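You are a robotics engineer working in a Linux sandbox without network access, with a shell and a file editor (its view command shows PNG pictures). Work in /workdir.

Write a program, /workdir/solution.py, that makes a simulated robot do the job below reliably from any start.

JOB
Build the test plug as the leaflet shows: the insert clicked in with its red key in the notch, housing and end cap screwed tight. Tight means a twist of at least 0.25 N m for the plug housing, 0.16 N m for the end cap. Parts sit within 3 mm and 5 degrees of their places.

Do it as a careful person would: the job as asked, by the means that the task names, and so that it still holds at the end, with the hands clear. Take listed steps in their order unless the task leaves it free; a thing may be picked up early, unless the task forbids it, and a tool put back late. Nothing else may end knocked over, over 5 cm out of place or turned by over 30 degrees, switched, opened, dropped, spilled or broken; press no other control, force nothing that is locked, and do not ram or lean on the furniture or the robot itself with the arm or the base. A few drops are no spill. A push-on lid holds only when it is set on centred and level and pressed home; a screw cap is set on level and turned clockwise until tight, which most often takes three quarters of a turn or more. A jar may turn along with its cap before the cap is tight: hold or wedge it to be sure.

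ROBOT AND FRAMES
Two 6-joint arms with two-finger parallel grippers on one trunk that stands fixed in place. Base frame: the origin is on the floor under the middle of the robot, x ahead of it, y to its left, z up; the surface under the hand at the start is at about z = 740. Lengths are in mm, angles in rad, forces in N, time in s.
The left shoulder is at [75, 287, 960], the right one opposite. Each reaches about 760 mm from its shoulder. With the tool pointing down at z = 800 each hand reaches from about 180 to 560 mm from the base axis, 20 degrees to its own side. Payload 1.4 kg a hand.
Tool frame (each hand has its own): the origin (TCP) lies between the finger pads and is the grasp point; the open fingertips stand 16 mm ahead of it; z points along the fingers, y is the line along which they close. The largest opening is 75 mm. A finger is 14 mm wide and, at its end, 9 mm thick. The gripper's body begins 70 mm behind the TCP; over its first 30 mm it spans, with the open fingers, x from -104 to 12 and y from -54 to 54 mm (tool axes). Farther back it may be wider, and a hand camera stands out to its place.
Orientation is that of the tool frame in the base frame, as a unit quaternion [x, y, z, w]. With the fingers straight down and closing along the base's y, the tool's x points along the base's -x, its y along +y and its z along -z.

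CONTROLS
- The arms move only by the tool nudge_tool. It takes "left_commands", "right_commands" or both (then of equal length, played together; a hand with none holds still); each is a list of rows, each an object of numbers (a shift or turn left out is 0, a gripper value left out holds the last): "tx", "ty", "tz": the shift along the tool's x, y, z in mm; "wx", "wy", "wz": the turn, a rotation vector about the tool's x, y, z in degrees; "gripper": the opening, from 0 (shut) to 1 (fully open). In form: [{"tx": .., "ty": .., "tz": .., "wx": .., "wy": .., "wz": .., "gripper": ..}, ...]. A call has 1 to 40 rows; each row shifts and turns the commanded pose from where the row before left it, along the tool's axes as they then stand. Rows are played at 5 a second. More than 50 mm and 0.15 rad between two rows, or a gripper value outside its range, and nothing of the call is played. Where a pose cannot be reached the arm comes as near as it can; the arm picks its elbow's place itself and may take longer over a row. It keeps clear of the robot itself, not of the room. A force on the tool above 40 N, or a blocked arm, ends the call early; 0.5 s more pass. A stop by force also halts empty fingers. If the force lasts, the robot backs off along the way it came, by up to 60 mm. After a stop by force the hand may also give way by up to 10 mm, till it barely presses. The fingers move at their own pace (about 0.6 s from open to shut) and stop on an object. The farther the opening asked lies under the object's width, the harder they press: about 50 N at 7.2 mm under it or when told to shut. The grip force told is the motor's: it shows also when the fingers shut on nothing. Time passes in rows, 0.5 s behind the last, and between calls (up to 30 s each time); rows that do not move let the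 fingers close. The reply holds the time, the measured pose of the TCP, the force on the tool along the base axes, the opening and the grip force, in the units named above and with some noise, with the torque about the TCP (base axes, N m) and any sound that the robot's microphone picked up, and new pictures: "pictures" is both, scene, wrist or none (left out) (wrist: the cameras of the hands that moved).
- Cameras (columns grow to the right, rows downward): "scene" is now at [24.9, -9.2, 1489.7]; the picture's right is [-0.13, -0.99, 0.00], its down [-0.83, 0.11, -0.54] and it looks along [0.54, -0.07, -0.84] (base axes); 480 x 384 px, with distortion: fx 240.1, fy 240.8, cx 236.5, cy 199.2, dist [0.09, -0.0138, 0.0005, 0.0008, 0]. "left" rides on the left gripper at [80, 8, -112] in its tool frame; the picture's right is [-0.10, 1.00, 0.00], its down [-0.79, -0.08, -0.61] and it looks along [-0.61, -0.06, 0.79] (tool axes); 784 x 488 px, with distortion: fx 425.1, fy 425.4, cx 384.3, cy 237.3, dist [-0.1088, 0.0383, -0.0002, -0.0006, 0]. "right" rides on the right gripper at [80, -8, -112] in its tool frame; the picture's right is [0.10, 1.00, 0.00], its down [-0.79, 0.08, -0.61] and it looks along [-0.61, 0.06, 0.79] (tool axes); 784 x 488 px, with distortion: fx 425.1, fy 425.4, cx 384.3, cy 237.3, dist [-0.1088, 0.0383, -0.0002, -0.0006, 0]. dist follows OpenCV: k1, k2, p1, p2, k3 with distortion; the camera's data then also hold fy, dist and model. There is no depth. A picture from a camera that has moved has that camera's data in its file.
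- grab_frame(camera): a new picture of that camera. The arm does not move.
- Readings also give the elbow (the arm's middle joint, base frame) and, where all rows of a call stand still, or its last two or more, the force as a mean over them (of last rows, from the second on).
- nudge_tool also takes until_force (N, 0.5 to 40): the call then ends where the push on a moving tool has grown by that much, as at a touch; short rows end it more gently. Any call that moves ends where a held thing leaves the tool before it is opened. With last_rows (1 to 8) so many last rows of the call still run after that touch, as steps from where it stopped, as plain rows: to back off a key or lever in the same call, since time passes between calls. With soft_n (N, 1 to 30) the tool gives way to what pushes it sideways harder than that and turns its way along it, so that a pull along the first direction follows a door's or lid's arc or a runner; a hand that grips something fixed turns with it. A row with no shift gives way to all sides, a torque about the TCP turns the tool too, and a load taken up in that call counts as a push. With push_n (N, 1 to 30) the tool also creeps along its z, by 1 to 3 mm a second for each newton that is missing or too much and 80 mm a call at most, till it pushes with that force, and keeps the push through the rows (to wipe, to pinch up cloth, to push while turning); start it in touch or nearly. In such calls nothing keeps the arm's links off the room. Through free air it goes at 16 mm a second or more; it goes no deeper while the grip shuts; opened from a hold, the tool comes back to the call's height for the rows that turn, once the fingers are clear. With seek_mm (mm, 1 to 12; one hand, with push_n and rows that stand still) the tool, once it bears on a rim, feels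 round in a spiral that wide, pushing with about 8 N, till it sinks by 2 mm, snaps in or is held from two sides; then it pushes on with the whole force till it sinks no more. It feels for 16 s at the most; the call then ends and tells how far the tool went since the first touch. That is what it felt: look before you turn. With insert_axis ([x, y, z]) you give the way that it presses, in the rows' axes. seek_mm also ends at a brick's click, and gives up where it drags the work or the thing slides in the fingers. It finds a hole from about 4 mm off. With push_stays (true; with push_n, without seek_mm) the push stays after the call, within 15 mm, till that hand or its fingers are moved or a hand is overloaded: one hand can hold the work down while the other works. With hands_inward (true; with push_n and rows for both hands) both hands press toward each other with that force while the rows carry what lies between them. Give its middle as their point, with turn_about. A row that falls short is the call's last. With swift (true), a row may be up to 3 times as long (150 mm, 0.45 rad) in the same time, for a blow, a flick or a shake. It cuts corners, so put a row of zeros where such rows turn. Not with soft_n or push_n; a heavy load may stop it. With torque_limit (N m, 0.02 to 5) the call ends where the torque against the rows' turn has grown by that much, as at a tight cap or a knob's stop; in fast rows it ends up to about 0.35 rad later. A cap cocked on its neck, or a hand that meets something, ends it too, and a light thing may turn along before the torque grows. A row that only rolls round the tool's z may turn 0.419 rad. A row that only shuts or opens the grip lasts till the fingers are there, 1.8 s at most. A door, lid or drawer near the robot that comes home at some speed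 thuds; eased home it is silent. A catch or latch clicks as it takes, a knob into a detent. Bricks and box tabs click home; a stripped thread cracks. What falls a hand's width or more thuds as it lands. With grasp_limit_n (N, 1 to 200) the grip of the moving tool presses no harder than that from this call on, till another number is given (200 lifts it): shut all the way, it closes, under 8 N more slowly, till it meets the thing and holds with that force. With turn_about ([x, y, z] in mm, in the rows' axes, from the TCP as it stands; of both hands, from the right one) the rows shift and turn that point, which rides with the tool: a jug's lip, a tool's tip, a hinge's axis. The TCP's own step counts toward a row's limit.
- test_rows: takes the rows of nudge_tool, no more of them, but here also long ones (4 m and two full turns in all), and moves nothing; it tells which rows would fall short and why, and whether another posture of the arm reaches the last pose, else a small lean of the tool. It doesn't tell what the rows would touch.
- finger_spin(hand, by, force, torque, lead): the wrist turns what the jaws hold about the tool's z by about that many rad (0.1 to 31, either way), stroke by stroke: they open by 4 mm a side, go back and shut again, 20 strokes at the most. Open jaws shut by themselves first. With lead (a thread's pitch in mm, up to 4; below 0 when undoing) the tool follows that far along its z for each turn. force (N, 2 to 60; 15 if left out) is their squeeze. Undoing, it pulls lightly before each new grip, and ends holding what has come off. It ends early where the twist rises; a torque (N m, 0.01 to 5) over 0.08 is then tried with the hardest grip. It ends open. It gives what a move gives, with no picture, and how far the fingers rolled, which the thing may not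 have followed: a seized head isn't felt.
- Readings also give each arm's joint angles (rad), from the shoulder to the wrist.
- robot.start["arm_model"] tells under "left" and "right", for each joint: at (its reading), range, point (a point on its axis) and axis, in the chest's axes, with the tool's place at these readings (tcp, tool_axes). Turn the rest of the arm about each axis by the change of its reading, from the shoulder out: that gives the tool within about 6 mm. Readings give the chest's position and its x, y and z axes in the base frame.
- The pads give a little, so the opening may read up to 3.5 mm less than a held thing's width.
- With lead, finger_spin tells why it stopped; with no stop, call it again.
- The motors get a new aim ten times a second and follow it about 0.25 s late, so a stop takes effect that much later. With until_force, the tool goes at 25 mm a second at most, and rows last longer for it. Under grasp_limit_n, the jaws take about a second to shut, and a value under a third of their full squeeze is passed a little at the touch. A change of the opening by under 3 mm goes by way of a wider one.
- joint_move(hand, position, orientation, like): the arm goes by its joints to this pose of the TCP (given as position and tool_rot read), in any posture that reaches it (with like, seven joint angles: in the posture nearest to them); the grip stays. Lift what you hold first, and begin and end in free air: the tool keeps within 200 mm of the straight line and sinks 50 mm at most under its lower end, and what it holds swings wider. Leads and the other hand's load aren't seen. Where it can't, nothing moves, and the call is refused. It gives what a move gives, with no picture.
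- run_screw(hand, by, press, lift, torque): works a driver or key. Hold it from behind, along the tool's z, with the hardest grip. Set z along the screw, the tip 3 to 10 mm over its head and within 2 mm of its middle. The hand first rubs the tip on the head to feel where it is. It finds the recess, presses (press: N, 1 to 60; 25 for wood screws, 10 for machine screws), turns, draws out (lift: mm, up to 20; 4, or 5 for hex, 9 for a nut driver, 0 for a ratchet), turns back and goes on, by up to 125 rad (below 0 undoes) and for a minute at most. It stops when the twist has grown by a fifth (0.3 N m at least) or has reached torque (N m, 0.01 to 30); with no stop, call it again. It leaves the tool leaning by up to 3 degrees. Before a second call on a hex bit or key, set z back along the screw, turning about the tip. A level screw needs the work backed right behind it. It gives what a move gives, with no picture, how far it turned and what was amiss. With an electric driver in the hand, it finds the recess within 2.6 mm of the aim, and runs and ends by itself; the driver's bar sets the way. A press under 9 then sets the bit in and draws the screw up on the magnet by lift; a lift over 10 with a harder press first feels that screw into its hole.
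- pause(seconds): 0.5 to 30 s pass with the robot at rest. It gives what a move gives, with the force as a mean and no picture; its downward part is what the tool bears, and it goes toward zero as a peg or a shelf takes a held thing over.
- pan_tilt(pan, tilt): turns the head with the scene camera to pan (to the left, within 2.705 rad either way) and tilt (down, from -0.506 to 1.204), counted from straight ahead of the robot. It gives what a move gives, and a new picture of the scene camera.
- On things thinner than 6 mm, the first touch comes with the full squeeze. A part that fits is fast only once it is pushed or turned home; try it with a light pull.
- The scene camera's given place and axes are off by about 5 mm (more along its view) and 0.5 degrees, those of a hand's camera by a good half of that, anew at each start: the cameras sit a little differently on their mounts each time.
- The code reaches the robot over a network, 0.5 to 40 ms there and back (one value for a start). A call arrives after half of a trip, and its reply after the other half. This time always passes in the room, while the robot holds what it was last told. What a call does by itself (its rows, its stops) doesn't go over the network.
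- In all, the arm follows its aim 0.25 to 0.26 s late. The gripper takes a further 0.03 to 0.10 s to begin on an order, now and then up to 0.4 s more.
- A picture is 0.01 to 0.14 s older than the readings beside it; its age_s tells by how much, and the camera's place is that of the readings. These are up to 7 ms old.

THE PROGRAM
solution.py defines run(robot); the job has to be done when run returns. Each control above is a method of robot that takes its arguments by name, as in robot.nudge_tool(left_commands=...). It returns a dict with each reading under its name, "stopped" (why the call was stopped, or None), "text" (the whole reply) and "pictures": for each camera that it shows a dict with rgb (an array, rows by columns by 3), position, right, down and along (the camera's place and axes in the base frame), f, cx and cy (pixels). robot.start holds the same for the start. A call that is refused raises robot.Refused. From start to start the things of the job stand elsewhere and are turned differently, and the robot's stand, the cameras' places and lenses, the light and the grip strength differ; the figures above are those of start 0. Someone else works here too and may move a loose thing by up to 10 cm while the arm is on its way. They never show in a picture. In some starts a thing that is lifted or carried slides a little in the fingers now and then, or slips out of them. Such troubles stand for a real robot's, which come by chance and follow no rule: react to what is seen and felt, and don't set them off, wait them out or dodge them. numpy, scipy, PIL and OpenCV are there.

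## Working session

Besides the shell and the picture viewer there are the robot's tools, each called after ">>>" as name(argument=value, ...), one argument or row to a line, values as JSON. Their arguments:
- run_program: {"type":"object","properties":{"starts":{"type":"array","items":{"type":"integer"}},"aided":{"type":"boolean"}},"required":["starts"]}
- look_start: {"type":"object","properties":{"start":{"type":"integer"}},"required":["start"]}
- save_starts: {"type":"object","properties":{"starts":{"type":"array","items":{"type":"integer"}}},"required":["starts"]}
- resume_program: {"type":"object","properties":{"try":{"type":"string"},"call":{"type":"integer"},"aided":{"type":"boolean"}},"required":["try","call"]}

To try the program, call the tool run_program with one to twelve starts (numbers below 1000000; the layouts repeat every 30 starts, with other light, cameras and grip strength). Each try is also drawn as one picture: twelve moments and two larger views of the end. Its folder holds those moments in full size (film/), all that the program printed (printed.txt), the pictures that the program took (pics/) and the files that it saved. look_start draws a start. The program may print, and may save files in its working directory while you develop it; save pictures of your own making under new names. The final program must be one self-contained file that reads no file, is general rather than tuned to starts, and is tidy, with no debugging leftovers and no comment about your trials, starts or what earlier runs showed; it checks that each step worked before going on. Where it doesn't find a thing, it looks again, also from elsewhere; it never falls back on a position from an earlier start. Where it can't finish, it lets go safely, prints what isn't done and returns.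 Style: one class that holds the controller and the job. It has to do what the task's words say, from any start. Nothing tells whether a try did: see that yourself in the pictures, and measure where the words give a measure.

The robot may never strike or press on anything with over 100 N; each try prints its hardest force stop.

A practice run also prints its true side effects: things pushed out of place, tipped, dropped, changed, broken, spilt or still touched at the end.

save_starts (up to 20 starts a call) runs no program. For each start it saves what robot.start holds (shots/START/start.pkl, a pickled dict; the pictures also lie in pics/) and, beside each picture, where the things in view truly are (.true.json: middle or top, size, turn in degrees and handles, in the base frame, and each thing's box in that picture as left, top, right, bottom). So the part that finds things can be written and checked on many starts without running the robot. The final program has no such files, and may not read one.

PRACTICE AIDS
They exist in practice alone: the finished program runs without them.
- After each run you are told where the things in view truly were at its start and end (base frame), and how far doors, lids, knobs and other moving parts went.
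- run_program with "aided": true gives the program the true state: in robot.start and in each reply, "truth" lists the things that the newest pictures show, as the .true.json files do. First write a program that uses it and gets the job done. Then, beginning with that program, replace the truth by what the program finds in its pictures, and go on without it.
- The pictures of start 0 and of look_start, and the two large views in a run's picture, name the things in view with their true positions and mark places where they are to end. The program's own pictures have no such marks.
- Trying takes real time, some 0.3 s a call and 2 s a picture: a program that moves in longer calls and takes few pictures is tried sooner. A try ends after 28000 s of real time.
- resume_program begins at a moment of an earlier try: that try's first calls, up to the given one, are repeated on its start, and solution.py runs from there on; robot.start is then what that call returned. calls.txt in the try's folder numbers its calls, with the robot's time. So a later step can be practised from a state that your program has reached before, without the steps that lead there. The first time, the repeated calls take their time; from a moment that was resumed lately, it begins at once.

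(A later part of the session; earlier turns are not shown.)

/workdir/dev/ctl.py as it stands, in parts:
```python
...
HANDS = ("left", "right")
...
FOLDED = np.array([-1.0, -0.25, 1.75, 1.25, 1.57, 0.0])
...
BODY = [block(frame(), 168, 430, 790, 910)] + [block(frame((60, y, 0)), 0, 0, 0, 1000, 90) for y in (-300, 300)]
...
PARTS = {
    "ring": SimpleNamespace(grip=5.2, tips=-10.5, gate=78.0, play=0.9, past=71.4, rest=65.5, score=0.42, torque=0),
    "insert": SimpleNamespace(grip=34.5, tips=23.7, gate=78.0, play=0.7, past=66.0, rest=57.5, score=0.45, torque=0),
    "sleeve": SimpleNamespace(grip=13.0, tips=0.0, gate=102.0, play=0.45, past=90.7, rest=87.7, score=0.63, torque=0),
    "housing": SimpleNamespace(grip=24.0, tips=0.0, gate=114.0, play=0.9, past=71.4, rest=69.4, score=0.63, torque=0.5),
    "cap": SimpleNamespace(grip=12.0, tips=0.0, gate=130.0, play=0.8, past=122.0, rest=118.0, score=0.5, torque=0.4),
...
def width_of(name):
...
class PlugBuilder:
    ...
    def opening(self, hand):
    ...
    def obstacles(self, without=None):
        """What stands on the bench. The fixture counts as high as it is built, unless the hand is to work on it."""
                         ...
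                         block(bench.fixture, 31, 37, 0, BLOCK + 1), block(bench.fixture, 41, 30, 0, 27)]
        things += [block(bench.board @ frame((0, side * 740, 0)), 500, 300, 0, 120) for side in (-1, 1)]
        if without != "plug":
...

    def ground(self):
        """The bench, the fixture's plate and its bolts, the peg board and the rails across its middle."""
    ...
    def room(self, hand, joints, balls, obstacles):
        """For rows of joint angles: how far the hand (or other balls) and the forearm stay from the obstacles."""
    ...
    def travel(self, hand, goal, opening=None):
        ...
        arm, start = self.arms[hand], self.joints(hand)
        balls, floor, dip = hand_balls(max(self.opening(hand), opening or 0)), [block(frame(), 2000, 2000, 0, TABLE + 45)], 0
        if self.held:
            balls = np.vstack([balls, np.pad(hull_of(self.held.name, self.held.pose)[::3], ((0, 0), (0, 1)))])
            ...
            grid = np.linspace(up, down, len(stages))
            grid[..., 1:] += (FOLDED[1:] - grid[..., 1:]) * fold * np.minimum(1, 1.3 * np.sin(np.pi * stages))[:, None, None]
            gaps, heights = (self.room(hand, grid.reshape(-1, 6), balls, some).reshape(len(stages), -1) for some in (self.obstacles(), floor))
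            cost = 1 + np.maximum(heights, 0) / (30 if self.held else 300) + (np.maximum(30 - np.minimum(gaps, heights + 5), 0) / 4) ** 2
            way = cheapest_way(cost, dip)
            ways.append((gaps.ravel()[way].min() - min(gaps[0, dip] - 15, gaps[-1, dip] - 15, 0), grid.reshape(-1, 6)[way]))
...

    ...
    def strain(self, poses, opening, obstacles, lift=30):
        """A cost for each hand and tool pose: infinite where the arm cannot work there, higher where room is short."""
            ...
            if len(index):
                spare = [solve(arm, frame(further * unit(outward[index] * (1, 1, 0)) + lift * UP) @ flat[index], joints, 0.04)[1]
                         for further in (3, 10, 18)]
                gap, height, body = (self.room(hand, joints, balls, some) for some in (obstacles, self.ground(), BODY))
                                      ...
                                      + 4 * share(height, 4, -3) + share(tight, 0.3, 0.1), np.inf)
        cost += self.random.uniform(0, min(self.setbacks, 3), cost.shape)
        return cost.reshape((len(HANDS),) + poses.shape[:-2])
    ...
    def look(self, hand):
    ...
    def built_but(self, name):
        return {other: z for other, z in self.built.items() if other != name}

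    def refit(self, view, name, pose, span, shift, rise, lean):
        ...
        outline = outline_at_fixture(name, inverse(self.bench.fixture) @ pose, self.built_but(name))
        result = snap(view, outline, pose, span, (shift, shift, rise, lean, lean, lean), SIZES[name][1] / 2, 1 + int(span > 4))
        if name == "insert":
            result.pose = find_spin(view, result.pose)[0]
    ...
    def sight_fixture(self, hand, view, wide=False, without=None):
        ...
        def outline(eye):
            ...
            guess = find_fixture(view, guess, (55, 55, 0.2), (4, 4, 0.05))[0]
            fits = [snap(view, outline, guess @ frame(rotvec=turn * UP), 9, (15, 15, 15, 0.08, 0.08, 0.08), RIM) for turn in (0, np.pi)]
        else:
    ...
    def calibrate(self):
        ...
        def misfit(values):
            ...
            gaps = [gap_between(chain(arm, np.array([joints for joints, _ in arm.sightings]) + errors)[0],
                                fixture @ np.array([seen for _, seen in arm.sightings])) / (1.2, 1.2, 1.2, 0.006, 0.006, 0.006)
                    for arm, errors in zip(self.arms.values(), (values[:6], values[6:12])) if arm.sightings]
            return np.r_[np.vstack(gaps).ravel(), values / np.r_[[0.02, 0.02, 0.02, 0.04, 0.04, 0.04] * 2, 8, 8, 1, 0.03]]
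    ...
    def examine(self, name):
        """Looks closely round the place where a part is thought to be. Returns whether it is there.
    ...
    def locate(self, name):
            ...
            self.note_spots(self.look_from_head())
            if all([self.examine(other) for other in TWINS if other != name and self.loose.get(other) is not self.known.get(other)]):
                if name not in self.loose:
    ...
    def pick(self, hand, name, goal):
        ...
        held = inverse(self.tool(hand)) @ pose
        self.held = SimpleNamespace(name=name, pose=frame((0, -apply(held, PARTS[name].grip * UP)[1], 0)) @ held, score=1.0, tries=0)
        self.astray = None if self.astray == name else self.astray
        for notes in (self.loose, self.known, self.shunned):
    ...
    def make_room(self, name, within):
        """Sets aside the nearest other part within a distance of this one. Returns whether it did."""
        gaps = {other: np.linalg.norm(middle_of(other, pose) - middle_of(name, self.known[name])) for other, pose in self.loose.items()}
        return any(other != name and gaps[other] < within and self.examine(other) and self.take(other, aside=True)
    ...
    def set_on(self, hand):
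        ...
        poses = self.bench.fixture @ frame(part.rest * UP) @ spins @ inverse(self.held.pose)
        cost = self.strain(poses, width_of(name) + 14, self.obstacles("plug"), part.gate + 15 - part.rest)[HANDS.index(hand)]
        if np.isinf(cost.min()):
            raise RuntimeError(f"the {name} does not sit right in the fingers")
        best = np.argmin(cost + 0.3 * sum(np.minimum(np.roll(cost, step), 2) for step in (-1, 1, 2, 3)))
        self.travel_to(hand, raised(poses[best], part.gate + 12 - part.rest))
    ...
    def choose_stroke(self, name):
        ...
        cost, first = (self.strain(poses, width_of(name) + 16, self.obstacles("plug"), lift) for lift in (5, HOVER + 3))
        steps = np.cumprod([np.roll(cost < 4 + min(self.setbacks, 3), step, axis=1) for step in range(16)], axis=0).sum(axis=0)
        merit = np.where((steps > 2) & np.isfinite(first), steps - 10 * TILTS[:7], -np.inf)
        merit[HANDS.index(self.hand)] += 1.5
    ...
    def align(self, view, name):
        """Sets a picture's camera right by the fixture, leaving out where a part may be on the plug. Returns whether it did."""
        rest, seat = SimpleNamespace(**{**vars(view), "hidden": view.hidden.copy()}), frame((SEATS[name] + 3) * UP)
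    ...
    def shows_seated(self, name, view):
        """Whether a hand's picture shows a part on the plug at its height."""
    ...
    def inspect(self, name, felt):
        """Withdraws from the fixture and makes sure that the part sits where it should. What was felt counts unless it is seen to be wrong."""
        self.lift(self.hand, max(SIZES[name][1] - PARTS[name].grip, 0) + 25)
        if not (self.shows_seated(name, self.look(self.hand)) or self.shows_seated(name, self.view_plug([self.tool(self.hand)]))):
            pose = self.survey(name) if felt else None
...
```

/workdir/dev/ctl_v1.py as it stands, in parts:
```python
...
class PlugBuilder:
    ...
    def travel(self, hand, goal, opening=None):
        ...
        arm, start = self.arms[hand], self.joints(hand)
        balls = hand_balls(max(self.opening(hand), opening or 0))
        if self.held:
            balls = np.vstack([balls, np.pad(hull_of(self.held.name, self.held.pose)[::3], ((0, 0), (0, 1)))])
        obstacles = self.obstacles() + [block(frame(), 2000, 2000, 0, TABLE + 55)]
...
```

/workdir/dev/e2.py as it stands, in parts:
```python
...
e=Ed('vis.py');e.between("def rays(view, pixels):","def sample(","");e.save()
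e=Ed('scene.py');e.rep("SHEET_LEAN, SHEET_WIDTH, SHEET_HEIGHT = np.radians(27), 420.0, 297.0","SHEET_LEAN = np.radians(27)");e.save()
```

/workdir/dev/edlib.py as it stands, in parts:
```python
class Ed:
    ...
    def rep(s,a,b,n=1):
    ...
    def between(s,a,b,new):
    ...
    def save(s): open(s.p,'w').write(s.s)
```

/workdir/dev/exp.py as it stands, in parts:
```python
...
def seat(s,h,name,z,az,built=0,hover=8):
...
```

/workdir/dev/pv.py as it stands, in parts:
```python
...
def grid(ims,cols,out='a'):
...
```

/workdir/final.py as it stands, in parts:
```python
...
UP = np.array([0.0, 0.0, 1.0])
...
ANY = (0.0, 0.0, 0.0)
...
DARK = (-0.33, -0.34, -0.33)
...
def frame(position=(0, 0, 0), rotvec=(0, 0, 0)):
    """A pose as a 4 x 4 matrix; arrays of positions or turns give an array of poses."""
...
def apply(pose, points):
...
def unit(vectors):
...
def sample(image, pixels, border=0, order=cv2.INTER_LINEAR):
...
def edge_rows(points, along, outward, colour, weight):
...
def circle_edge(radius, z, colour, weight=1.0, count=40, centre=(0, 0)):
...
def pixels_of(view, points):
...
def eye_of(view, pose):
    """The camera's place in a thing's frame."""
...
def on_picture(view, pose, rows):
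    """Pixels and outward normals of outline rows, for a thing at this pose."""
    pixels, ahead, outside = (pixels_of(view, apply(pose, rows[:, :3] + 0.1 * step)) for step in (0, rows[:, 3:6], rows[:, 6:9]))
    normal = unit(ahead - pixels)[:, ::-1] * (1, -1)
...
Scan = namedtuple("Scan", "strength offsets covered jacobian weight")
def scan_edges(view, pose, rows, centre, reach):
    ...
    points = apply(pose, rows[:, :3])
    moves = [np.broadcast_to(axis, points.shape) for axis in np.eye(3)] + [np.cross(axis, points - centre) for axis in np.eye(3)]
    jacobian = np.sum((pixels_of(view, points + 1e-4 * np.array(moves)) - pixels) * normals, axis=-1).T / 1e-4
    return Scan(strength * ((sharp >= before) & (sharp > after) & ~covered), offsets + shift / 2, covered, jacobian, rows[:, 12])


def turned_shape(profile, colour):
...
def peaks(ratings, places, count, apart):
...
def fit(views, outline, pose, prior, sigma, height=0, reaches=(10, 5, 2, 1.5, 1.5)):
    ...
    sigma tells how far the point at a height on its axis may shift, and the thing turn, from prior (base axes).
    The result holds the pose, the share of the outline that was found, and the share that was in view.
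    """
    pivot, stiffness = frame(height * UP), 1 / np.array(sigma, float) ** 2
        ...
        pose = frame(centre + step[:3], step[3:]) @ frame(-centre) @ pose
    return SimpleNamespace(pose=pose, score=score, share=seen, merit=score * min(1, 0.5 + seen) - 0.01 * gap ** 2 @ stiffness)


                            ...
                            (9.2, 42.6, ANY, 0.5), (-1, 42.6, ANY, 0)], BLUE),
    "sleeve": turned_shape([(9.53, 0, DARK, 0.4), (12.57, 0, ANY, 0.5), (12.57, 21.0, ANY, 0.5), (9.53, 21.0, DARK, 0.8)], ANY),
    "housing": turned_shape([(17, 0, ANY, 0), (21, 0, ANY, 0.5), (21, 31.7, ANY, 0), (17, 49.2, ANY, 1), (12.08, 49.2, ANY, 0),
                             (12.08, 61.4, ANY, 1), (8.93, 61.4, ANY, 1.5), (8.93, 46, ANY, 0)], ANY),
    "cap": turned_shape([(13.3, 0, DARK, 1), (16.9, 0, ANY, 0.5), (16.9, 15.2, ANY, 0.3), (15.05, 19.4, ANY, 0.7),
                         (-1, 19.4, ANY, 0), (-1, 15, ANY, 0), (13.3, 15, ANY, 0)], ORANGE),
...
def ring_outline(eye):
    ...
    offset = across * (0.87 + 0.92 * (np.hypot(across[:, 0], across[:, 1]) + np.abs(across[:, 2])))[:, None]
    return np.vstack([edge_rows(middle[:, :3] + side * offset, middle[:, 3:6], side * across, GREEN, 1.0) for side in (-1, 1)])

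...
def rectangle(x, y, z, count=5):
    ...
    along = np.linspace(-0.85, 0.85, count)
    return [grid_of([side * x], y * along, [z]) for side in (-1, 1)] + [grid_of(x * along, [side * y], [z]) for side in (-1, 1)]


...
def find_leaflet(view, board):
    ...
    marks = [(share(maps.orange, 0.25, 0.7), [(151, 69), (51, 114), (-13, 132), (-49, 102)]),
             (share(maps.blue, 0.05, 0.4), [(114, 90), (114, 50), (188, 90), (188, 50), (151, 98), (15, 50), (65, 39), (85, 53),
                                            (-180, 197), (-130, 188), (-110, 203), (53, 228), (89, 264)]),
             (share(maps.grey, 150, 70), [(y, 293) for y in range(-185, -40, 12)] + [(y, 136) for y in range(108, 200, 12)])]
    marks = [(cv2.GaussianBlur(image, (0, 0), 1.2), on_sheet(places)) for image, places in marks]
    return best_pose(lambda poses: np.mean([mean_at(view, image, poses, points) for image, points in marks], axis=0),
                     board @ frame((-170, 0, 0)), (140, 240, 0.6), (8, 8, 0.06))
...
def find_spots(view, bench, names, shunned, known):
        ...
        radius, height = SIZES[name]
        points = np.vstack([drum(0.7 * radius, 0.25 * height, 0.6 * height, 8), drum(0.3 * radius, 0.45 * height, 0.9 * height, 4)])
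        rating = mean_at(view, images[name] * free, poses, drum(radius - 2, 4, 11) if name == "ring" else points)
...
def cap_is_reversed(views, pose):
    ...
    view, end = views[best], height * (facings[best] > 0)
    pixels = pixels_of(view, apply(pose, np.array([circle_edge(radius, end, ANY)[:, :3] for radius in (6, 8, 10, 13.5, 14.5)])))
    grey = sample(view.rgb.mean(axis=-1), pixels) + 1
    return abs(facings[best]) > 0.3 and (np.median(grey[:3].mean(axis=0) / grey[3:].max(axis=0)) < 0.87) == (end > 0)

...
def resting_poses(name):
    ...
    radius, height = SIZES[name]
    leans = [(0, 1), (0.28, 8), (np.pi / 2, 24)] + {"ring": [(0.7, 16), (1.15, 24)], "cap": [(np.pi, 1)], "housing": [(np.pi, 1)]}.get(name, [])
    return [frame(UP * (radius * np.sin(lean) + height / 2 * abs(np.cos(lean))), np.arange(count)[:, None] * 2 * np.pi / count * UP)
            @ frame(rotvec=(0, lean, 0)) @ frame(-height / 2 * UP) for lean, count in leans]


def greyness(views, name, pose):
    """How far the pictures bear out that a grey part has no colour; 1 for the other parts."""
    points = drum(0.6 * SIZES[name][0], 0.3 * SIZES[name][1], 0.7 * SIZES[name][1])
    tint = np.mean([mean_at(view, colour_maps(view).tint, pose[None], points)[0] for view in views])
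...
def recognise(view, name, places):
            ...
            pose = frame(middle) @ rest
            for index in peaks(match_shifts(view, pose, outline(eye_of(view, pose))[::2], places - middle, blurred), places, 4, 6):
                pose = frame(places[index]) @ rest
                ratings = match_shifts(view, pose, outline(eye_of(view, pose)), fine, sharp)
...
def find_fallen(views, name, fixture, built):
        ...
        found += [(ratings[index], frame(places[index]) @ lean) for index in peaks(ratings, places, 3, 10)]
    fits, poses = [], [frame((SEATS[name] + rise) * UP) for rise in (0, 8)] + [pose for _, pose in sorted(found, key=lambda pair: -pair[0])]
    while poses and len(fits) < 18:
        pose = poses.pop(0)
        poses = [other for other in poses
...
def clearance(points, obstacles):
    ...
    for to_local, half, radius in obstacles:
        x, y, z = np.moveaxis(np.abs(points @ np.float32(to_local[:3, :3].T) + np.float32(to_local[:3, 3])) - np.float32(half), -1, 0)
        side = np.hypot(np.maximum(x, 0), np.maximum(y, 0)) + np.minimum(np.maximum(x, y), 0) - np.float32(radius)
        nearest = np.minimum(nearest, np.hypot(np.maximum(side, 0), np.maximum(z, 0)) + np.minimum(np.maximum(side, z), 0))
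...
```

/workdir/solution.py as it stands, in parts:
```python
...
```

```bash
cd /workdir/dev; cp ../final.py /tmp/before.py; cat > e17.py <<'E'
from edlib import Ed
def wrap(e,line_start,*breaks):
    """breaks the line that contains line_start before each of breaks, aligned with the innermost open bracket"""
    assert e.s.count(line_start)==1,(e.s.count(line_start),line_start)
    i=e.s.rfind('\n',0,e.s.index(line_start))+1
    for b in breaks:
        j=e.s.index(b,i);assert '\n' not in e.s[i:j],b
        st=[];k0=e.s.rfind('\n\n',0,i)
        for k in range(max(k0,0),j):
            c=e.s[k]
            if c in '([{': st.append(k-e.s.rfind('\n',0,k))
            elif c in ')]}' and st: st.pop()
        e.s=e.s[:j].rstrip(' ')+'\n'+' '*st[-1]+e.s[j:];i=e.s.rfind('\n',0,e.s.index(b,j-2))+1
e=Ed('vis.py')
wrap(e,'pixels, ahead, outside = (','for step in')
e.rep('''    moves = [np.broadcast_to(axis, points.shape) for axis in np.eye(3)] + [np.cross(axis, points - centre) for axis in np.eye(3)]
''','''    moves = [np.broadcast_to(axis, points.shape) for axis in np.eye(3)]
    moves += [np.cross(axis, points - centre) for axis in np.eye(3)]
''')
e.rep('''    return Scan(strength * ((sharp >= before) & (sharp > after) & ~covered), offsets + shift / 2, covered, jacobian, rows[:, 12])
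''','''    crests = (sharp >= before) & (sharp > after) & ~covered
    return Scan(strength * crests, offsets + shift / 2, covered, jacobian, rows[:, 12])
''')
e.rep('''    return SimpleNamespace(pose=pose, score=score, share=seen, merit=score * min(1, 0.5 + seen) - 0.01 * gap ** 2 @ stiffness)
''','''    merit = score * min(1, 0.5 + seen) - 0.01 * gap ** 2 @ stiffness
    return SimpleNamespace(pose=pose, score=score, share=seen, merit=merit)
''')
e.rep('''    The result holds the pose, the share of the outline that was found, and the share that was in view.
''','''    The result holds the pose, the share of the outline that was found (score), the share that was in view, and a merit
    that also counts how far the pose is from prior.
''')
wrap(e,'"sleeve": turned_shape([','(9.53, 21.0, DARK')
e.between('    "housing": turned_shape([','    "cap": turned_shape','''    "housing": turned_shape([(17, 0, ANY, 0), (21, 0, ANY, 0.5), (21, 31.7, ANY, 0), (17, 49.2, ANY, 1),
                             (12.08, 49.2, ANY, 0), (12.08, 61.4, ANY, 1), (8.93, 61.4, ANY, 1.5), (8.93, 46, ANY, 0)], ANY),
''')
e.rep('''(8.93, 61.4, ANY, 1.5), (8.93, 46, ANY, 0)], ANY),''','''(8.93, 61.4, ANY, 1.5),
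                             (8.93, 46, ANY, 0)], ANY),''')
wrap(e,'return np.vstack([edge_rows(middle[:, :3] + side','for side in')
e.save()
e=Ed('scene.py')
e.rep('''    return [grid_of([side * x], y * along, [z]) for side in (-1, 1)] + [grid_of(x * along, [side * y], [z]) for side in (-1, 1)]
''','''    return ([grid_of([side * x], y * along, [z]) for side in (-1, 1)]
            + [grid_of(x * along, [side * y], [z]) for side in (-1, 1)])
''')
e.between('             (share(maps.blue, 0.05, 0.4), [(114, 90)','    marks = [(cv2.Gauss','''             (share(maps.blue, 0.05, 0.4), [(114, 90), (114, 50), (188, 90), (188, 50), (151, 98), (15, 50), (65, 39),
                                            (85, 53), (-180, 197), (-130, 188), (-110, 203), (53, 228), (89, 264)]),
             (share(maps.grey, 150, 70), [(y, 293) for y in range(-185, -40, 12)]
              + [(y, 136) for y in range(108, 200, 12)])]
''')
wrap(e,'points = np.vstack([drum(0.7 * radius','drum(0.3 * radius')
e.save()
e=Ed('near.py')
e.rep('''    pixels = pixels_of(view, apply(pose, np.array([circle_edge(radius, end, ANY)[:, :3] for radius in (6, 8, 10, 13.5, 14.5)])))
    grey = sample(view.rgb.mean(axis=-1), pixels) + 1
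''','''    circles = np.array([circle_edge(radius, end, ANY)[:, :3] for radius in (6, 8, 10, 13.5, 14.5)])
    grey = sample(view.rgb.mean(axis=-1), pixels_of(view, apply(pose, circles))) + 1
''')
e.between('    leans = [(0, 1), (0.28, 8)','\n\ndef greyness','''    leans = [(0, 1), (0.28, 8), (np.pi / 2, 24)]
    leans += {"ring": [(0.7, 16), (1.15, 24)], "cap": [(np.pi, 1)], "housing": [(np.pi, 1)]}.get(name, [])
    return [frame(UP * (radius * np.sin(lean) + height / 2 * abs(np.cos(lean))),
                  np.arange(count)[:, None] * 2 * np.pi / count * UP)
            @ frame(rotvec=(0, lean, 0)) @ frame(-height / 2 * UP) for lean, count in leans]
''')
e.rep('''            for index in peaks(match_shifts(view, pose, outline(eye_of(view, pose))[::2], places - middle, blurred), places, 4, 6):
''','''            rough = match_shifts(view, pose, outline(eye_of(view, pose))[::2], places - middle, blurred)
            for index in peaks(rough, places, 4, 6):
''')
e.rep('''    fits, poses = [], [frame((SEATS[name] + rise) * UP) for rise in (0, 8)] + [pose for _, pose in sorted(found, key=lambda pair: -pair[0])]
''','''    fits, poses = [], [frame((SEATS[name] + rise) * UP) for rise in (0, 8)]
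    poses += [pose for _, pose in sorted(found, key=lambda pair: -pair[0])]
''')
e.save()
e=Ed('room.py')
e.rep('''        x, y, z = np.moveaxis(np.abs(points @ np.float32(to_local[:3, :3].T) + np.float32(to_local[:3, 3])) - np.float32(half), -1, 0)
''','''        local = points @ np.float32(to_local[:3, :3].T) + np.float32(to_local[:3, 3])
        x, y, z = np.moveaxis(np.abs(local) - np.float32(half), -1, 0)
''')
e.save()
e=Ed('ctl.py')
e.rep('''        balls, floor, dip = hand_balls(max(self.opening(hand), opening or 0)), [block(frame(), 2000, 2000, 0, TABLE + 45)], 0
''','''        balls = hand_balls(max(self.opening(hand), opening or 0))
        floor, dip = [block(frame(), 2000, 2000, 0, TABLE + 45)], 0
''')
e.between('            grid[..., 1:] += (FOLDED[1:]','            way = cheapest_way','''            folding = fold * np.minimum(1, 1.3 * np.sin(np.pi * stages))[:, None, None]
            grid[..., 1:] += (FOLDED[1:] - grid[..., 1:]) * folding
            gaps, heights = (self.room(hand, grid.reshape(-1, 6), balls, some).reshape(len(stages), -1)
                             for some in (self.obstacles(), floor))
            cost = 1 + np.maximum(heights, 0) / (30 if self.held else 300)
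            cost += (np.maximum(30 - np.minimum(gaps, heights + 5), 0) / 4) ** 2
''')
e.between('                spare = [solve(arm, frame(further','        cost += self.random','''                out = unit(outward[index] * (1, 1, 0))
                spare = [solve(arm, frame(further * out + lift * UP) @ flat[index], joints, 0.04)[1] for further in (3, 10, 18)]
                gap, height, body = (self.room(hand, joints, balls, some) for some in (obstacles, self.ground(), BODY))
                gap = np.minimum(gap, body - 10)
                tight = np.minimum(joints - arm.low - arm.errors, arm.high + arm.errors - joints).min(axis=1)
                cramp = 6 * share(gap, 14, 0) ** 2 + 4 * share(height, 4, -3) + share(tight, 0.3, 0.1)
                row[index] = np.where(spare[0] & (gap > 0) & (height > -3), 4 * ~spare[1] + 2 * ~spare[2] + cramp, np.inf)
''')
wrap(e,'spare = [solve(arm, frame(further','for further in')
e.rep('''        result = snap(view, outline, pose, span, (shift, shift, rise, lean, lean, lean), SIZES[name][1] / 2, 1 + int(span > 4))
''','''        sigma = (shift, shift, rise, lean, lean, lean)
        result = snap(view, outline, pose, span, sigma, SIZES[name][1] / 2, 1 + int(span > 4))
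''')
wrap(e,'fits = [snap(view, outline, guess @ frame(rotvec=turn * UP)','for turn in')
e.rep('''                                fixture @ np.array([seen for _, seen in arm.sightings])) / (1.2, 1.2, 1.2, 0.006, 0.006, 0.006)
''','''                                fixture @ np.array([seen for _, seen in arm.sightings])) / np.repeat((1.2, 0.006), 3)
''')
wrap(e,'if all([self.examine(other) for other in TWINS','if other != name')
e.rep('''        self.held = SimpleNamespace(name=name, pose=frame((0, -apply(held, PARTS[name].grip * UP)[1], 0)) @ held, score=1.0, tries=0)
''','''        centred = frame((0, -apply(held, PARTS[name].grip * UP)[1], 0)) @ held
        self.held = SimpleNamespace(name=name, pose=centred, score=1.0, tries=0)
''')
wrap(e,'gaps = {other: np.linalg.norm(middle_of(other, pose)','for other, pose in')
e.rep('''        cost = self.strain(poses, width_of(name) + 14, self.obstacles("plug"), part.gate + 15 - part.rest)[HANDS.index(hand)]
''','''        cost = self.strain(poses, width_of(name) + 14, self.obstacles("plug"), part.gate + 15 - part.rest)
        cost = cost[HANDS.index(hand)]
''')
e.rep('''        steps = np.cumprod([np.roll(cost < 4 + min(self.setbacks, 3), step, axis=1) for step in range(16)], axis=0).sum(axis=0)
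''','''        easy = cost < 4 + min(self.setbacks, 3)
        steps = np.cumprod([np.roll(easy, step, axis=1) for step in range(16)], axis=0).sum(axis=0)
''')
e.rep('''"""Sets a picture's camera right by the fixture, leaving out where a part may be on the plug. Returns whether it did."""''','''"""Sets a picture's camera right by the fixture, leaving out a part's seat. Returns whether it did."""''')
e.rep('''"""Withdraws from the fixture and makes sure that the part sits where it should. What was felt counts unless it is seen to be wrong."""''','''"""Withdraws and makes sure that the part sits where it should. What was felt counts unless it is seen to be wrong."""''')
e.rep('''"""Withdraws and makes sure that the part sits where it should. What was felt counts unless it is seen to be wrong."""''','''"""Withdraws and makes sure that the part sits right. What was felt counts unless it is seen to be wrong."""''')
wrap(e,'if not (self.shows_seated(name, self.look(self.hand)) or','or self.shows_seated(name, self.view_plug')
e.save()
E
python3 e17.py && cd .. && python3 dev/build.py /workdir/final.py && diff /tmp/before.py final.py | grep '^>' | cut -c1-140 | head -90
```

```text
unused: ['run', '__init__'] lines 1924 longest 124
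>     pixels, ahead, outside = (pixels_of(view, apply(pose, rows[:, :3] + 0.1 * step))
>                               for step in (0, rows[:, 3:6], rows[:, 6:9]))
>     moves = [np.broadcast_to(axis, points.shape) for axis in np.eye(3)]
>     moves += [np.cross(axis, points - centre) for axis in np.eye(3)]
>     crests = (sharp >= before) & (sharp > after) & ~covered
>     return Scan(strength * crests, offsets + shift / 2, covered, jacobian, rows[:, 12])
>     The result holds the pose, the share of the outline that was found (score), the share that was in view, and a merit
>     that also counts how far the pose is from prior.
>     merit = score * min(1, 0.5 + seen) - 0.01 * gap ** 2 @ stiffness
>     return SimpleNamespace(pose=pose, score=score, share=seen, merit=merit)
>     "sleeve": turned_shape([(9.53, 0, DARK, 0.4), (12.57, 0, ANY, 0.5), (12.57, 21.0, ANY, 0.5),
>                             (9.53, 21.0, DARK, 0.8)], ANY),
>     "housing": turned_shape([(17, 0, ANY, 0), (21, 0, ANY, 0.5), (21, 31.7, ANY, 0), (17, 49.2, ANY, 1),
>                              (12.08, 49.2, ANY, 0), (12.08, 61.4, ANY, 1), (8.93, 61.4, ANY, 1.5),
>                              (8.93, 46, ANY, 0)], ANY),
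>     return np.vstack([edge_rows(middle[:, :3] + side * offset, middle[:, 3:6], side * across, GREEN, 1.0)
>                       for side in (-1, 1)])
>     return ([grid_of([side * x], y * along, [z]) for side in (-1, 1)]
>             + [grid_of(x * along, [side * y], [z]) for side in (-1, 1)])
>              (share(maps.blue, 0.05, 0.4), [(114, 90), (114, 50), (188, 90), (188, 50), (151, 98), (15, 50), (65, 39),
>                                             (85, 53), (-180, 197), (-130, 188), (-110, 203), (53, 228), (89, 264)]),
>              (share(maps.grey, 150, 70), [(y, 293) for y in range(-185, -40, 12)]
>               + [(y, 136) for y in range(108, 200, 12)])]
>         points = np.vstack([drum(0.7 * radius, 0.25 * height, 0.6 * height, 8),
>                             drum(0.3 * radius, 0.45 * height, 0.9 * height, 4)])
>     circles = np.array([circle_edge(radius, end, ANY)[:, :3] for radius in (6, 8, 10, 13.5, 14.5)])
>     grey = sample(view.rgb.mean(axis=-1), pixels_of(view, apply(pose, circles))) + 1
>     leans = [(0, 1), (0.28, 8), (np.pi / 2, 24)]
>     leans += {"ring": [(0.7, 16), (1.15, 24)], "cap": [(np.pi, 1)], "housing": [(np.pi, 1)]}.get(name, [])
>     return [frame(UP * (radius * np.sin(lean) + height / 2 * abs(np.cos(lean))),
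>                   np.arange(count)[:, None] * 2 * np.pi / count * UP)
>             rough = match_shifts(view, pose, outline(eye_of(view, pose))[::2], places - middle, blurred)
>             for index in peaks(rough, places, 4, 6):
>     fits, poses = [], [frame((SEATS[name] + rise) * UP) for rise in (0, 8)]
>     poses += [pose for _, pose in sorted(found, key=lambda pair: -pair[0])]
>         local = points @ np.float32(to_local[:3, :3].T) + np.float32(to_local[:3, 3])
>         x, y, z = np.moveaxis(np.abs(local) - np.float32(half), -1, 0)
>         balls = hand_balls(max(self.opening(hand), opening or 0))
>         floor, dip = [block(frame(), 2000, 2000, 0, TABLE + 45)], 0
>             folding = fold * np.minimum(1, 1.3 * np.sin(np.pi * stages))[:, None, None]
>             grid[..., 1:] += (FOLDED[1:] - grid[..., 1:]) * folding
>             gaps, heights = (self.room(hand, grid.reshape(-1, 6), balls, some).reshape(len(stages), -1)
>                              for some in (self.obstacles(), floor))
>             cost = 1 + np.maximum(heights, 0) / (30 if self.held else 300)
>             cost += (np.maximum(30 - np.minimum(gaps, heights + 5), 0) / 4) ** 2
>                 out = unit(outward[index] * (1, 1, 0))
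>                 spare = [solve(arm, frame(further * out + lift * UP) @ flat[index], joints, 0.04)[1]
>                 cramp = 6 * share(gap, 14, 0) ** 2 + 4 * share(height, 4, -3) + share(tight, 0.3, 0.1)
>                 row[index] = np.where(spare[0] & (gap > 0) & (height > -3), 4 * ~spare[1] + 2 * ~spare[2] + cramp, np.inf)
>         sigma = (shift, shift, rise, lean, lean, lean)
>         result = snap(view, outline, pose, span, sigma, SIZES[name][1] / 2, 1 + int(span > 4))
>             fits = [snap(view, outline, guess @ frame(rotvec=turn * UP), 9, (15, 15, 15, 0.08, 0.08, 0.08), RIM)
>                     for turn in (0, np.pi)]
>                                 fixture @ np.array([seen for _, seen in arm.sightings])) / np.repeat((1.2, 0.006), 3)
>             if all([self.examine(other) for other in TWINS
>                     if other != name and self.loose.get(other) is not self.known.get(other)]):
>         centred = frame((0, -apply(held, PARTS[name].grip * UP)[1], 0)) @ held
>         self.held = SimpleNamespace(name=name, pose=centred, score=1.0, tries=0)
>         gaps = {other: np.linalg.norm(middle_of(other, pose) - middle_of(name, self.known[name]))
>                 for other, pose in self.loose.items()}
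>         cost = self.strain(poses, width_of(name) + 14, self.obstacles("plug"), part.gate + 15 - part.rest)
>         cost = cost[HANDS.index(hand)]
>         easy = cost < 4 + min(self.setbacks, 3)
>         steps = np.cumprod([np.roll(easy, step, axis=1) for step in range(16)], axis=0).sum(axis=0)
>         """Sets a picture's camera right by the fixture, leaving out a part's seat. Returns whether it did."""
>         """Withdraws and makes sure that the part sits right. What was felt counts unless it is seen to be wrong."""
>         if not (self.shows_seated(name, self.look(self.hand))
>                 or self.shows_seated(name, self.view_plug([self.tool(self.hand)]))):
```

```bash
cd /workdir; python3 dev/build.py /workdir/solution.py; cp solution.py dev/safety_2.py; grep -c "workdir\|open(" solution.py
```

```text
unused: ['run', '__init__'] lines 1924 longest 124
0
```

>>> run_program(
  starts=[300,301,302,303,304,305,306,307,308,309,310,311],
)

```text
start 300: the program ran to its end; ended at 963 s after 336 calls; force stops 0; side effects: none; picture: runs/059_start300/film.png
truly, at the start (base frame, mm): sealing ring middle [604.0, -39.0, 757.0], turned -133.0 degrees; spacer sleeve middle [419.0, -38.0, 751.0], turned 118.0 degrees; contact insert middle [634.0, 113.0, 765.0], turned 165.0 degrees; plug housing middle [380.0, -144.0, 771.0], turned 150.0 degrees; end cap middle [421.0, -227.0, 750.0], turned 65.0 degrees; peg board middle [604.0, -39.0, 747.0], turned -133.0 degrees; leaflet middle [722.0, -181.0, 873.0], turned -129.0 degrees
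truly, at the end (base frame, mm): sealing ring middle [495.0, 71.0, 804.0], turned 114.0 degrees; plug housing middle [495.0, 71.0, 837.0], turned 180.0 degrees; end cap middle [495.0, 71.0, 866.0], turned 2.0 degrees; terminal block middle [393.0, -614.0, 753.0], turned -140.0 degrees; bench bin middle [424.0, -650.0, 782.0], turned -135.0 degrees; terminal block middle [456.0, -687.0, 753.0], turned -130.0 degrees

start 301: the program ran to its end; ended at 662 s after 237 calls; force stops 0; side effects: none; picture: runs/059_start301/film.png
truly, at the start (base frame, mm): sealing ring middle [422.0, -170.0, 757.0], turned -137.0 degrees; spacer sleeve middle [245.0, -207.0, 751.0], turned -64.0 degrees; contact insert middle [398.0, 104.0, 765.0], turned -14.0 degrees; plug housing middle [493.0, -42.0, 776.0], turned -113.0 degrees; end cap middle [337.0, -300.0, 755.0], turned -128.0 degrees; peg board middle [422.0, -170.0, 747.0], turned -137.0 degrees; leaflet middle [500.0, -370.0, 873.0], turned -138.0 degrees
truly, at the end (base frame, mm): spacer sleeve middle [319.0, -35.0, 841.0], turned -140.0 degrees; plug housing middle [318.0, -35.0, 837.0], turned -93.0 degrees; end cap middle [318.0, -35.0, 866.0], turned 122.0 degrees; terminal block middle [216.0, -720.0, 753.0], turned -140.0 degrees; bench bin middle [248.0, -757.0, 782.0], turned -135.0 degrees; leaflet middle [500.0, -370.0, 873.0], turned -138.0 degrees; terminal block middle [279.0, -793.0, 753.0], turned -130.0 degrees

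start 302: the program ran to its end; ended at 741 s after 269 calls; force stops 0; side effects: none; picture: runs/059_start302/film.png
truly, at the start (base frame, mm): sealing ring middle [523.0, 170.0, 757.0], turned -45.0 degrees; spacer sleeve middle [486.0, 21.0, 751.0], turned -19.0 degrees; contact insert middle [689.0, -73.0, 765.0], turned -172.0 degrees; plug housing middle [412.0, 332.0, 771.0], turned -51.0 degrees; end cap middle [315.0, 101.0, 750.0], turned 65.0 degrees; peg board middle [523.0, 170.0, 747.0], turned -45.0 degrees
truly, at the end (base frame, mm): sealing ring middle [424.0, 70.0, 804.0], turned -180.0 degrees; plug housing middle [424.0, 71.0, 837.0], turned -122.0 degrees; end cap middle [424.0, 71.0, 866.0], turned 76.0 degrees

start 303: the program ran to its end; ended at 3667 s after 626 calls; force stops 0; side effects: none; picture: runs/059_start303/film.png
truly, at the start (base frame, mm): sealing ring middle [466.0, -116.0, 757.0], turned -131.0 degrees; spacer sleeve middle [285.0, -68.0, 751.0], turned -63.0 degrees; contact insert middle [501.0, -46.0, 771.0], turned 85.0 degrees; plug housing middle [508.0, 21.0, 774.0], turned -126.0 degrees; end cap middle [375.0, -260.0, 754.0], turned 100.0 degrees; peg board middle [466.0, -116.0, 747.0], turned -131.0 degrees; leaflet middle [658.0, -241.0, 873.0], turned -132.0 degrees
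truly, at the end (base frame, mm): sealing ring middle [354.0, 0.0, 804.0], turned 9.0 degrees; plug housing middle [354.0, 0.0, 837.0], turned -43.0 degrees; end cap middle [354.0, 0.0, 866.0], turned -76.0 degrees; terminal block middle [251.0, -685.0, 753.0], turned -140.0 degrees; bench bin middle [283.0, -721.0, 782.0], turned -135.0 degrees; terminal block middle [315.0, -757.0, 753.0], turned -130.0 degrees

start 304: the program ran to its end; ended at 724 s after 247 calls; force stops 0; side effects: none; picture: runs/059_start304/film.png
truly, at the start (base frame, mm): sealing ring middle [417.0, -134.0, 757.0], turned -135.0 degrees; spacer sleeve middle [230.0, -269.0, 751.0], turned 107.0 degrees; contact insert middle [508.0, -74.0, 771.0], turned -124.0 degrees; plug housing middle [514.0, 127.0, 771.0], turned -123.0 degrees; end cap middle [256.0, -138.0, 750.0], turned 90.0 degrees; peg board middle [417.0, -134.0, 747.0], turned -135.0 degrees; leaflet middle [640.0, -201.0, 873.0], turned -140.0 degrees
truly, at the end (base frame, mm): sealing ring middle [318.0, -35.0, 804.0], turned -4.0 degrees; spacer sleeve middle [318.0, -36.0, 841.0], turned 61.0 degrees; plug housing middle [318.0, -35.0, 837.0], turned 46.0 degrees; end cap middle [318.0, -35.0, 866.0], turned -138.0 degrees; terminal block middle [216.0, -720.0, 753.0], turned -140.0 degrees; bench bin middle [248.0, -757.0, 782.0], turned -135.0 degrees; terminal block middle [279.0, -793.0, 753.0], turned -130.0 degrees

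start 305: the program ran to its end; ended at 636 s after 235 calls; force stops 0; side effects: none; picture: runs/059_start305/film.png
truly, at the start (base frame, mm): sealing ring middle [523.0, -170.0, 757.0], turned -135.0 degrees; spacer sleeve middle [595.0, -141.0, 757.0], turned 97.0 degrees; contact insert middle [520.0, 1.0, 765.0], turned 0.0 degrees; plug housing middle [325.0, -159.0, 771.0], turned -175.0 degrees; end cap middle [462.0, -324.0, 750.0], turned -8.0 degrees; peg board middle [523.0, -170.0, 747.0], turned -135.0 degrees; leaflet middle [693.0, -320.0, 873.0], turned -140.0 degrees
truly, at the end (base frame, mm): sealing ring middle [424.0, -71.0, 804.0], turned -2.0 degrees; plug housing middle [424.0, -71.0, 837.0], turned 142.0 degrees; end cap middle [424.0, -71.0, 866.0], turned -135.0 degrees; terminal block middle [322.0, -756.0, 753.0], turned -140.0 degrees; bench bin middle [354.0, -792.0, 782.0], turned -135.0 degrees

start 306: the program ran to its end; ended at 756 s after 263 calls; force stops 0; side effects: none; picture: runs/059_start306/film.png
truly, at the start (base frame, mm): sealing ring middle [523.0, -99.0, 757.0], turned -135.0 degrees; spacer sleeve middle [309.0, -125.0, 751.0], turned 2.0 degrees; contact insert middle [622.0, 151.0, 765.0], turned 102.0 degrees; plug housing middle [518.0, 97.0, 771.0], turned 45.0 degrees; end cap middle [273.0, -199.0, 750.0], turned -71.0 degrees; peg board middle [523.0, -99.0, 747.0], turned -135.0 degrees
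truly, at the end (base frame, mm): plug housing middle [424.0, 0.0, 837.0], turned 169.0 degrees; end cap middle [424.0, 0.0, 866.0], turned 153.0 degrees; terminal block middle [322.0, -685.0, 753.0], turned -140.0 degrees; bench bin middle [354.0, -721.0, 782.0], turned -135.0 degrees; terminal block middle [386.0, -757.0, 753.0], turned -130.0 degrees

start 307: the program ran to its end; ended at 754 s after 280 calls; force stops 0; side effects: none; picture: runs/059_start307/film.png
truly, at the start (base frame, mm): sealing ring middle [523.0, -28.0, 757.0], turned -135.0 degrees; spacer sleeve middle [720.0, 178.0, 751.0], turned 145.0 degrees; contact insert middle [562.0, -95.0, 765.0], turned -128.0 degrees; plug housing middle [397.0, -46.0, 771.0], turned -176.0 degrees; end cap middle [508.0, -142.0, 750.0], turned -37.0 degrees; terminal block middle [322.0, -614.0, 753.0], turned -140.0 degrees; bench bin middle [354.0, -651.0, 782.0], turned -135.0 degrees; peg board middle [523.0, -28.0, 747.0], turned -135.0 degrees; terminal block middle [385.0, -687.0, 753.0], turned -130.0 degrees
truly, at the end (base frame, mm): sealing ring middle [424.0, 71.0, 804.0], turned -165.0 degrees; plug housing middle [424.0, 71.0, 837.0], turned -52.0 degrees; end cap middle [424.0, 71.0, 866.0], turned 126.0 degrees; terminal block middle [322.0, -614.0, 753.0], turned -140.0 degrees; bench bin middle [354.0, -651.0, 782.0], turned -135.0 degrees; terminal block middle [385.0, -687.0, 753.0], turned -130.0 degrees

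start 308: the program ran to its end; ended at 820 s after 284 calls; force stops 0; side effects: none; picture: runs/059_start308/film.png
truly, at the start (base frame, mm): sealing ring middle [428.0, -91.0, 757.0], turned -140.0 degrees; spacer sleeve middle [385.0, -184.0, 755.0], turned 92.0 degrees; contact insert middle [292.0, -123.0, 753.0], turned 39.0 degrees; plug housing middle [432.0, -226.0, 771.0], turned 32.0 degrees; end cap middle [571.0, 161.0, 750.0], turned -166.0 degrees; peg board middle [428.0, -91.0, 747.0], turned -140.0 degrees; leaflet middle [645.0, -236.0, 873.0], turned -133.0 degrees
truly, at the end (base frame, mm): sealing ring middle [424.0, 71.0, 804.0], turned 9.0 degrees; plug housing middle [424.0, 71.0, 837.0], turned -156.0 degrees; end cap middle [424.0, 71.0, 866.0], turned 15.0 degrees; terminal block middle [322.0, -614.0, 753.0], turned -140.0 degrees; bench bin middle [354.0, -650.0, 782.0], turned -135.0 degrees; terminal block middle [386.0, -687.0, 753.0], turned -130.0 degrees

start 309: the program ran to its end; ended at 720 s after 263 calls; force stops 0; side effects: none; picture: runs/059_start309/film.png
truly, at the start (base frame, mm): sealing ring middle [523.0, -281.0, 757.0], turned -140.0 degrees; spacer sleeve middle [498.0, -334.0, 757.0], turned 106.0 degrees; contact insert middle [364.0, -414.0, 752.0], turned -57.0 degrees; plug housing middle [682.0, -106.0, 771.0], turned -63.0 degrees; end cap middle [449.0, -213.0, 750.0], turned 124.0 degrees; peg board middle [523.0, -281.0, 747.0], turned -140.0 degrees; leaflet middle [641.0, -422.0, 873.0], turned -136.0 degrees
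truly, at the end (base frame, mm): sealing ring middle [424.0, -141.0, 804.0], turned -6.0 degrees; spacer sleeve middle [425.0, -141.0, 841.0], turned -15.0 degrees; contact insert middle [423.0, -140.0, 817.0], turned -135.0 degrees; plug housing middle [424.0, -141.0, 837.0], turned 126.0 degrees; end cap middle [424.0, -141.0, 866.0], turned -101.0 degrees

start 310: the program ran to its end; ended at 771 s after 259 calls; force stops 0; side effects: none; picture: runs/059_start310/film.png
truly, at the start (base frame, mm): sealing ring middle [501.0, -66.0, 757.0], turned -132.0 degrees; spacer sleeve middle [291.0, -120.0, 751.0], turned 32.0 degrees; contact insert middle [514.0, 121.0, 765.0], turned -12.0 degrees; plug housing middle [475.0, -168.0, 775.0], turned -143.0 degrees; end cap middle [627.0, 91.0, 750.0], turned 4.0 degrees; peg board middle [501.0, -66.0, 747.0], turned -132.0 degrees; leaflet middle [662.0, -178.0, 873.0], turned -133.0 degrees
truly, at the end (base frame, mm): sealing ring middle [389.0, 35.0, 804.0], turned 63.0 degrees; plug housing middle [389.0, 35.0, 837.0], turned 27.0 degrees; end cap middle [389.0, 35.0, 866.0], turned -60.0 degrees; terminal block middle [287.0, -650.0, 753.0], turned -140.0 degrees; bench bin middle [318.0, -686.0, 782.0], turned -135.0 degrees; terminal block middle [350.0, -722.0, 753.0], turned -130.0 degrees

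start 311: the program ran to its end; ended at 827 s after 292 calls; force stops 0; side effects: none; picture: runs/059_start311/film.png
truly, at the start (base frame, mm): sealing ring middle [492.0, -7.0, 757.0], turned -139.0 degrees; spacer sleeve middle [602.0, -33.0, 751.0], turned -54.0 degrees; contact insert middle [552.0, -90.0, 765.0], turned -128.0 degrees; plug housing middle [398.0, -44.0, 777.0], turned -33.0 degrees; end cap middle [353.0, -96.0, 755.0], turned 29.0 degrees; peg board middle [492.0, -7.0, 747.0], turned -139.0 degrees
truly, at the end (base frame, mm): sealing ring middle [459.0, 107.0, 804.0], turned -169.0 degrees; plug housing middle [460.0, 106.0, 837.0], turned -26.0 degrees; end cap middle [460.0, 106.0, 866.0], turned 75.0 degrees; terminal block middle [357.0, -579.0, 753.0], turned -140.0 degrees; bench bin middle [389.0, -615.0, 782.0], turned -135.0 degrees; terminal block middle [421.0, -651.0, 753.0], turned -130.0 degrees
```

```bash
cd /workdir; wc -c runs/059*/printed.txt | head -13; ls runs/059_start303 runs/059_start303/film; awk '{t=$2; if (t-p>25) print $0, t-p; p=t}' runs/059_start303/calls.txt | awk '{printf "%s:%d ", $1, $NF}'; ls runs/059_start303/pics | grep -c png; cat dev/mont.py
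```

```text
0 runs/059_start300/printed.txt
0 runs/059_start301/printed.txt
0 runs/059_start302/printed.txt
0 runs/059_start303/printed.txt
0 runs/059_start304/printed.txt
0 runs/059_start305/printed.txt
0 runs/059_start306/printed.txt
0 runs/059_start307/printed.txt
0 runs/059_start308/printed.txt
0 runs/059_start309/printed.txt
0 runs/059_start310/printed.txt
0 runs/059_start311/printed.txt
0 total
runs/059_start303:
calls.txt
film
film.png
pics
printed.txt
solution.py

runs/059_start303/film:
00_0s.png
01_110s.png
02_293s.png
03_545s.png
04_889s.png
05_1192s.png
06_1736s.png
07_2238s.png
08_2629s.png
09_2778s.png
10_3308s.png
11_3667s.png
15:26 124:30 162:30 176:25 178:27 212:25 215:27 217:25 226:26 229:29 246:30 280:25 292:26 294:29 299:25 301:27 304:25 321:30 357:28 402:25 458:30 232
import sys,glob,os
from PIL import Image,ImageDraw
def mont(files,out,cols=2,rot=True,scale=1,crop=None):
    ims=[]
    for f in files:
        im=Image.open(f).convert('RGB')
        if crop: im=im.crop(crop)
        if rot and 'scene' not in f and 'film' not in f: im=im.rotate(180)
        if scale!=1: im=im.resize((int(im.width*scale),int(im.height*scale)),Image.LANCZOS)
        ImageDraw.Draw(im).text((3,3),'/'.join(f.split('/')[-3::2]),fill=(255,255,0))
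        ims.append(im)
    w=max(i.width for i in ims);h=max(i.height for i in ims)
    W=Image.new('RGB',(w*min(cols,len(ims)),h*((len(ims)+cols-1)//cols)))
    for i,im in enumerate(ims): W.paste(im,(w*(i%cols),h*(i//cols)))
    W.save(out)
if __name__=='__main__':
    import argparse
    a=argparse.ArgumentParser();a.add_argument('run');a.add_argument('n',nargs='+');a.add_argument('-o',default='a');a.add_argument('-c',type=int,default=2);a.add_argument('-s',type=float,default=1);a.add_argument('--crop');a.add_argument('--raw',action='store_true')
    a=a.parse_args()
    d=sorted(glob.glob(f'/workdir/runs/{a.run}*'))[-1]
    fs=[]
    for n in a.n:
        if '-' in n:
            lo,hi=map(int,n.split('-'))
            fs+=[f for f in sorted(glob.glob(f'{d}/pics/*.png')) if lo<=int(os.path.basename(f).split('_')[0])<=hi]
        else: fs+=sorted(glob.glob(f'{d}/pics/{int(n):03d}_*.png' if n.isdigit() else f'{d}/pics/{n}*.png'))
    mont(fs,f'/workdir/view/{a.o}.png',a.c,not a.raw,a.s,tuple(map(int,a.crop.split(','))) if a.crop else None)
```

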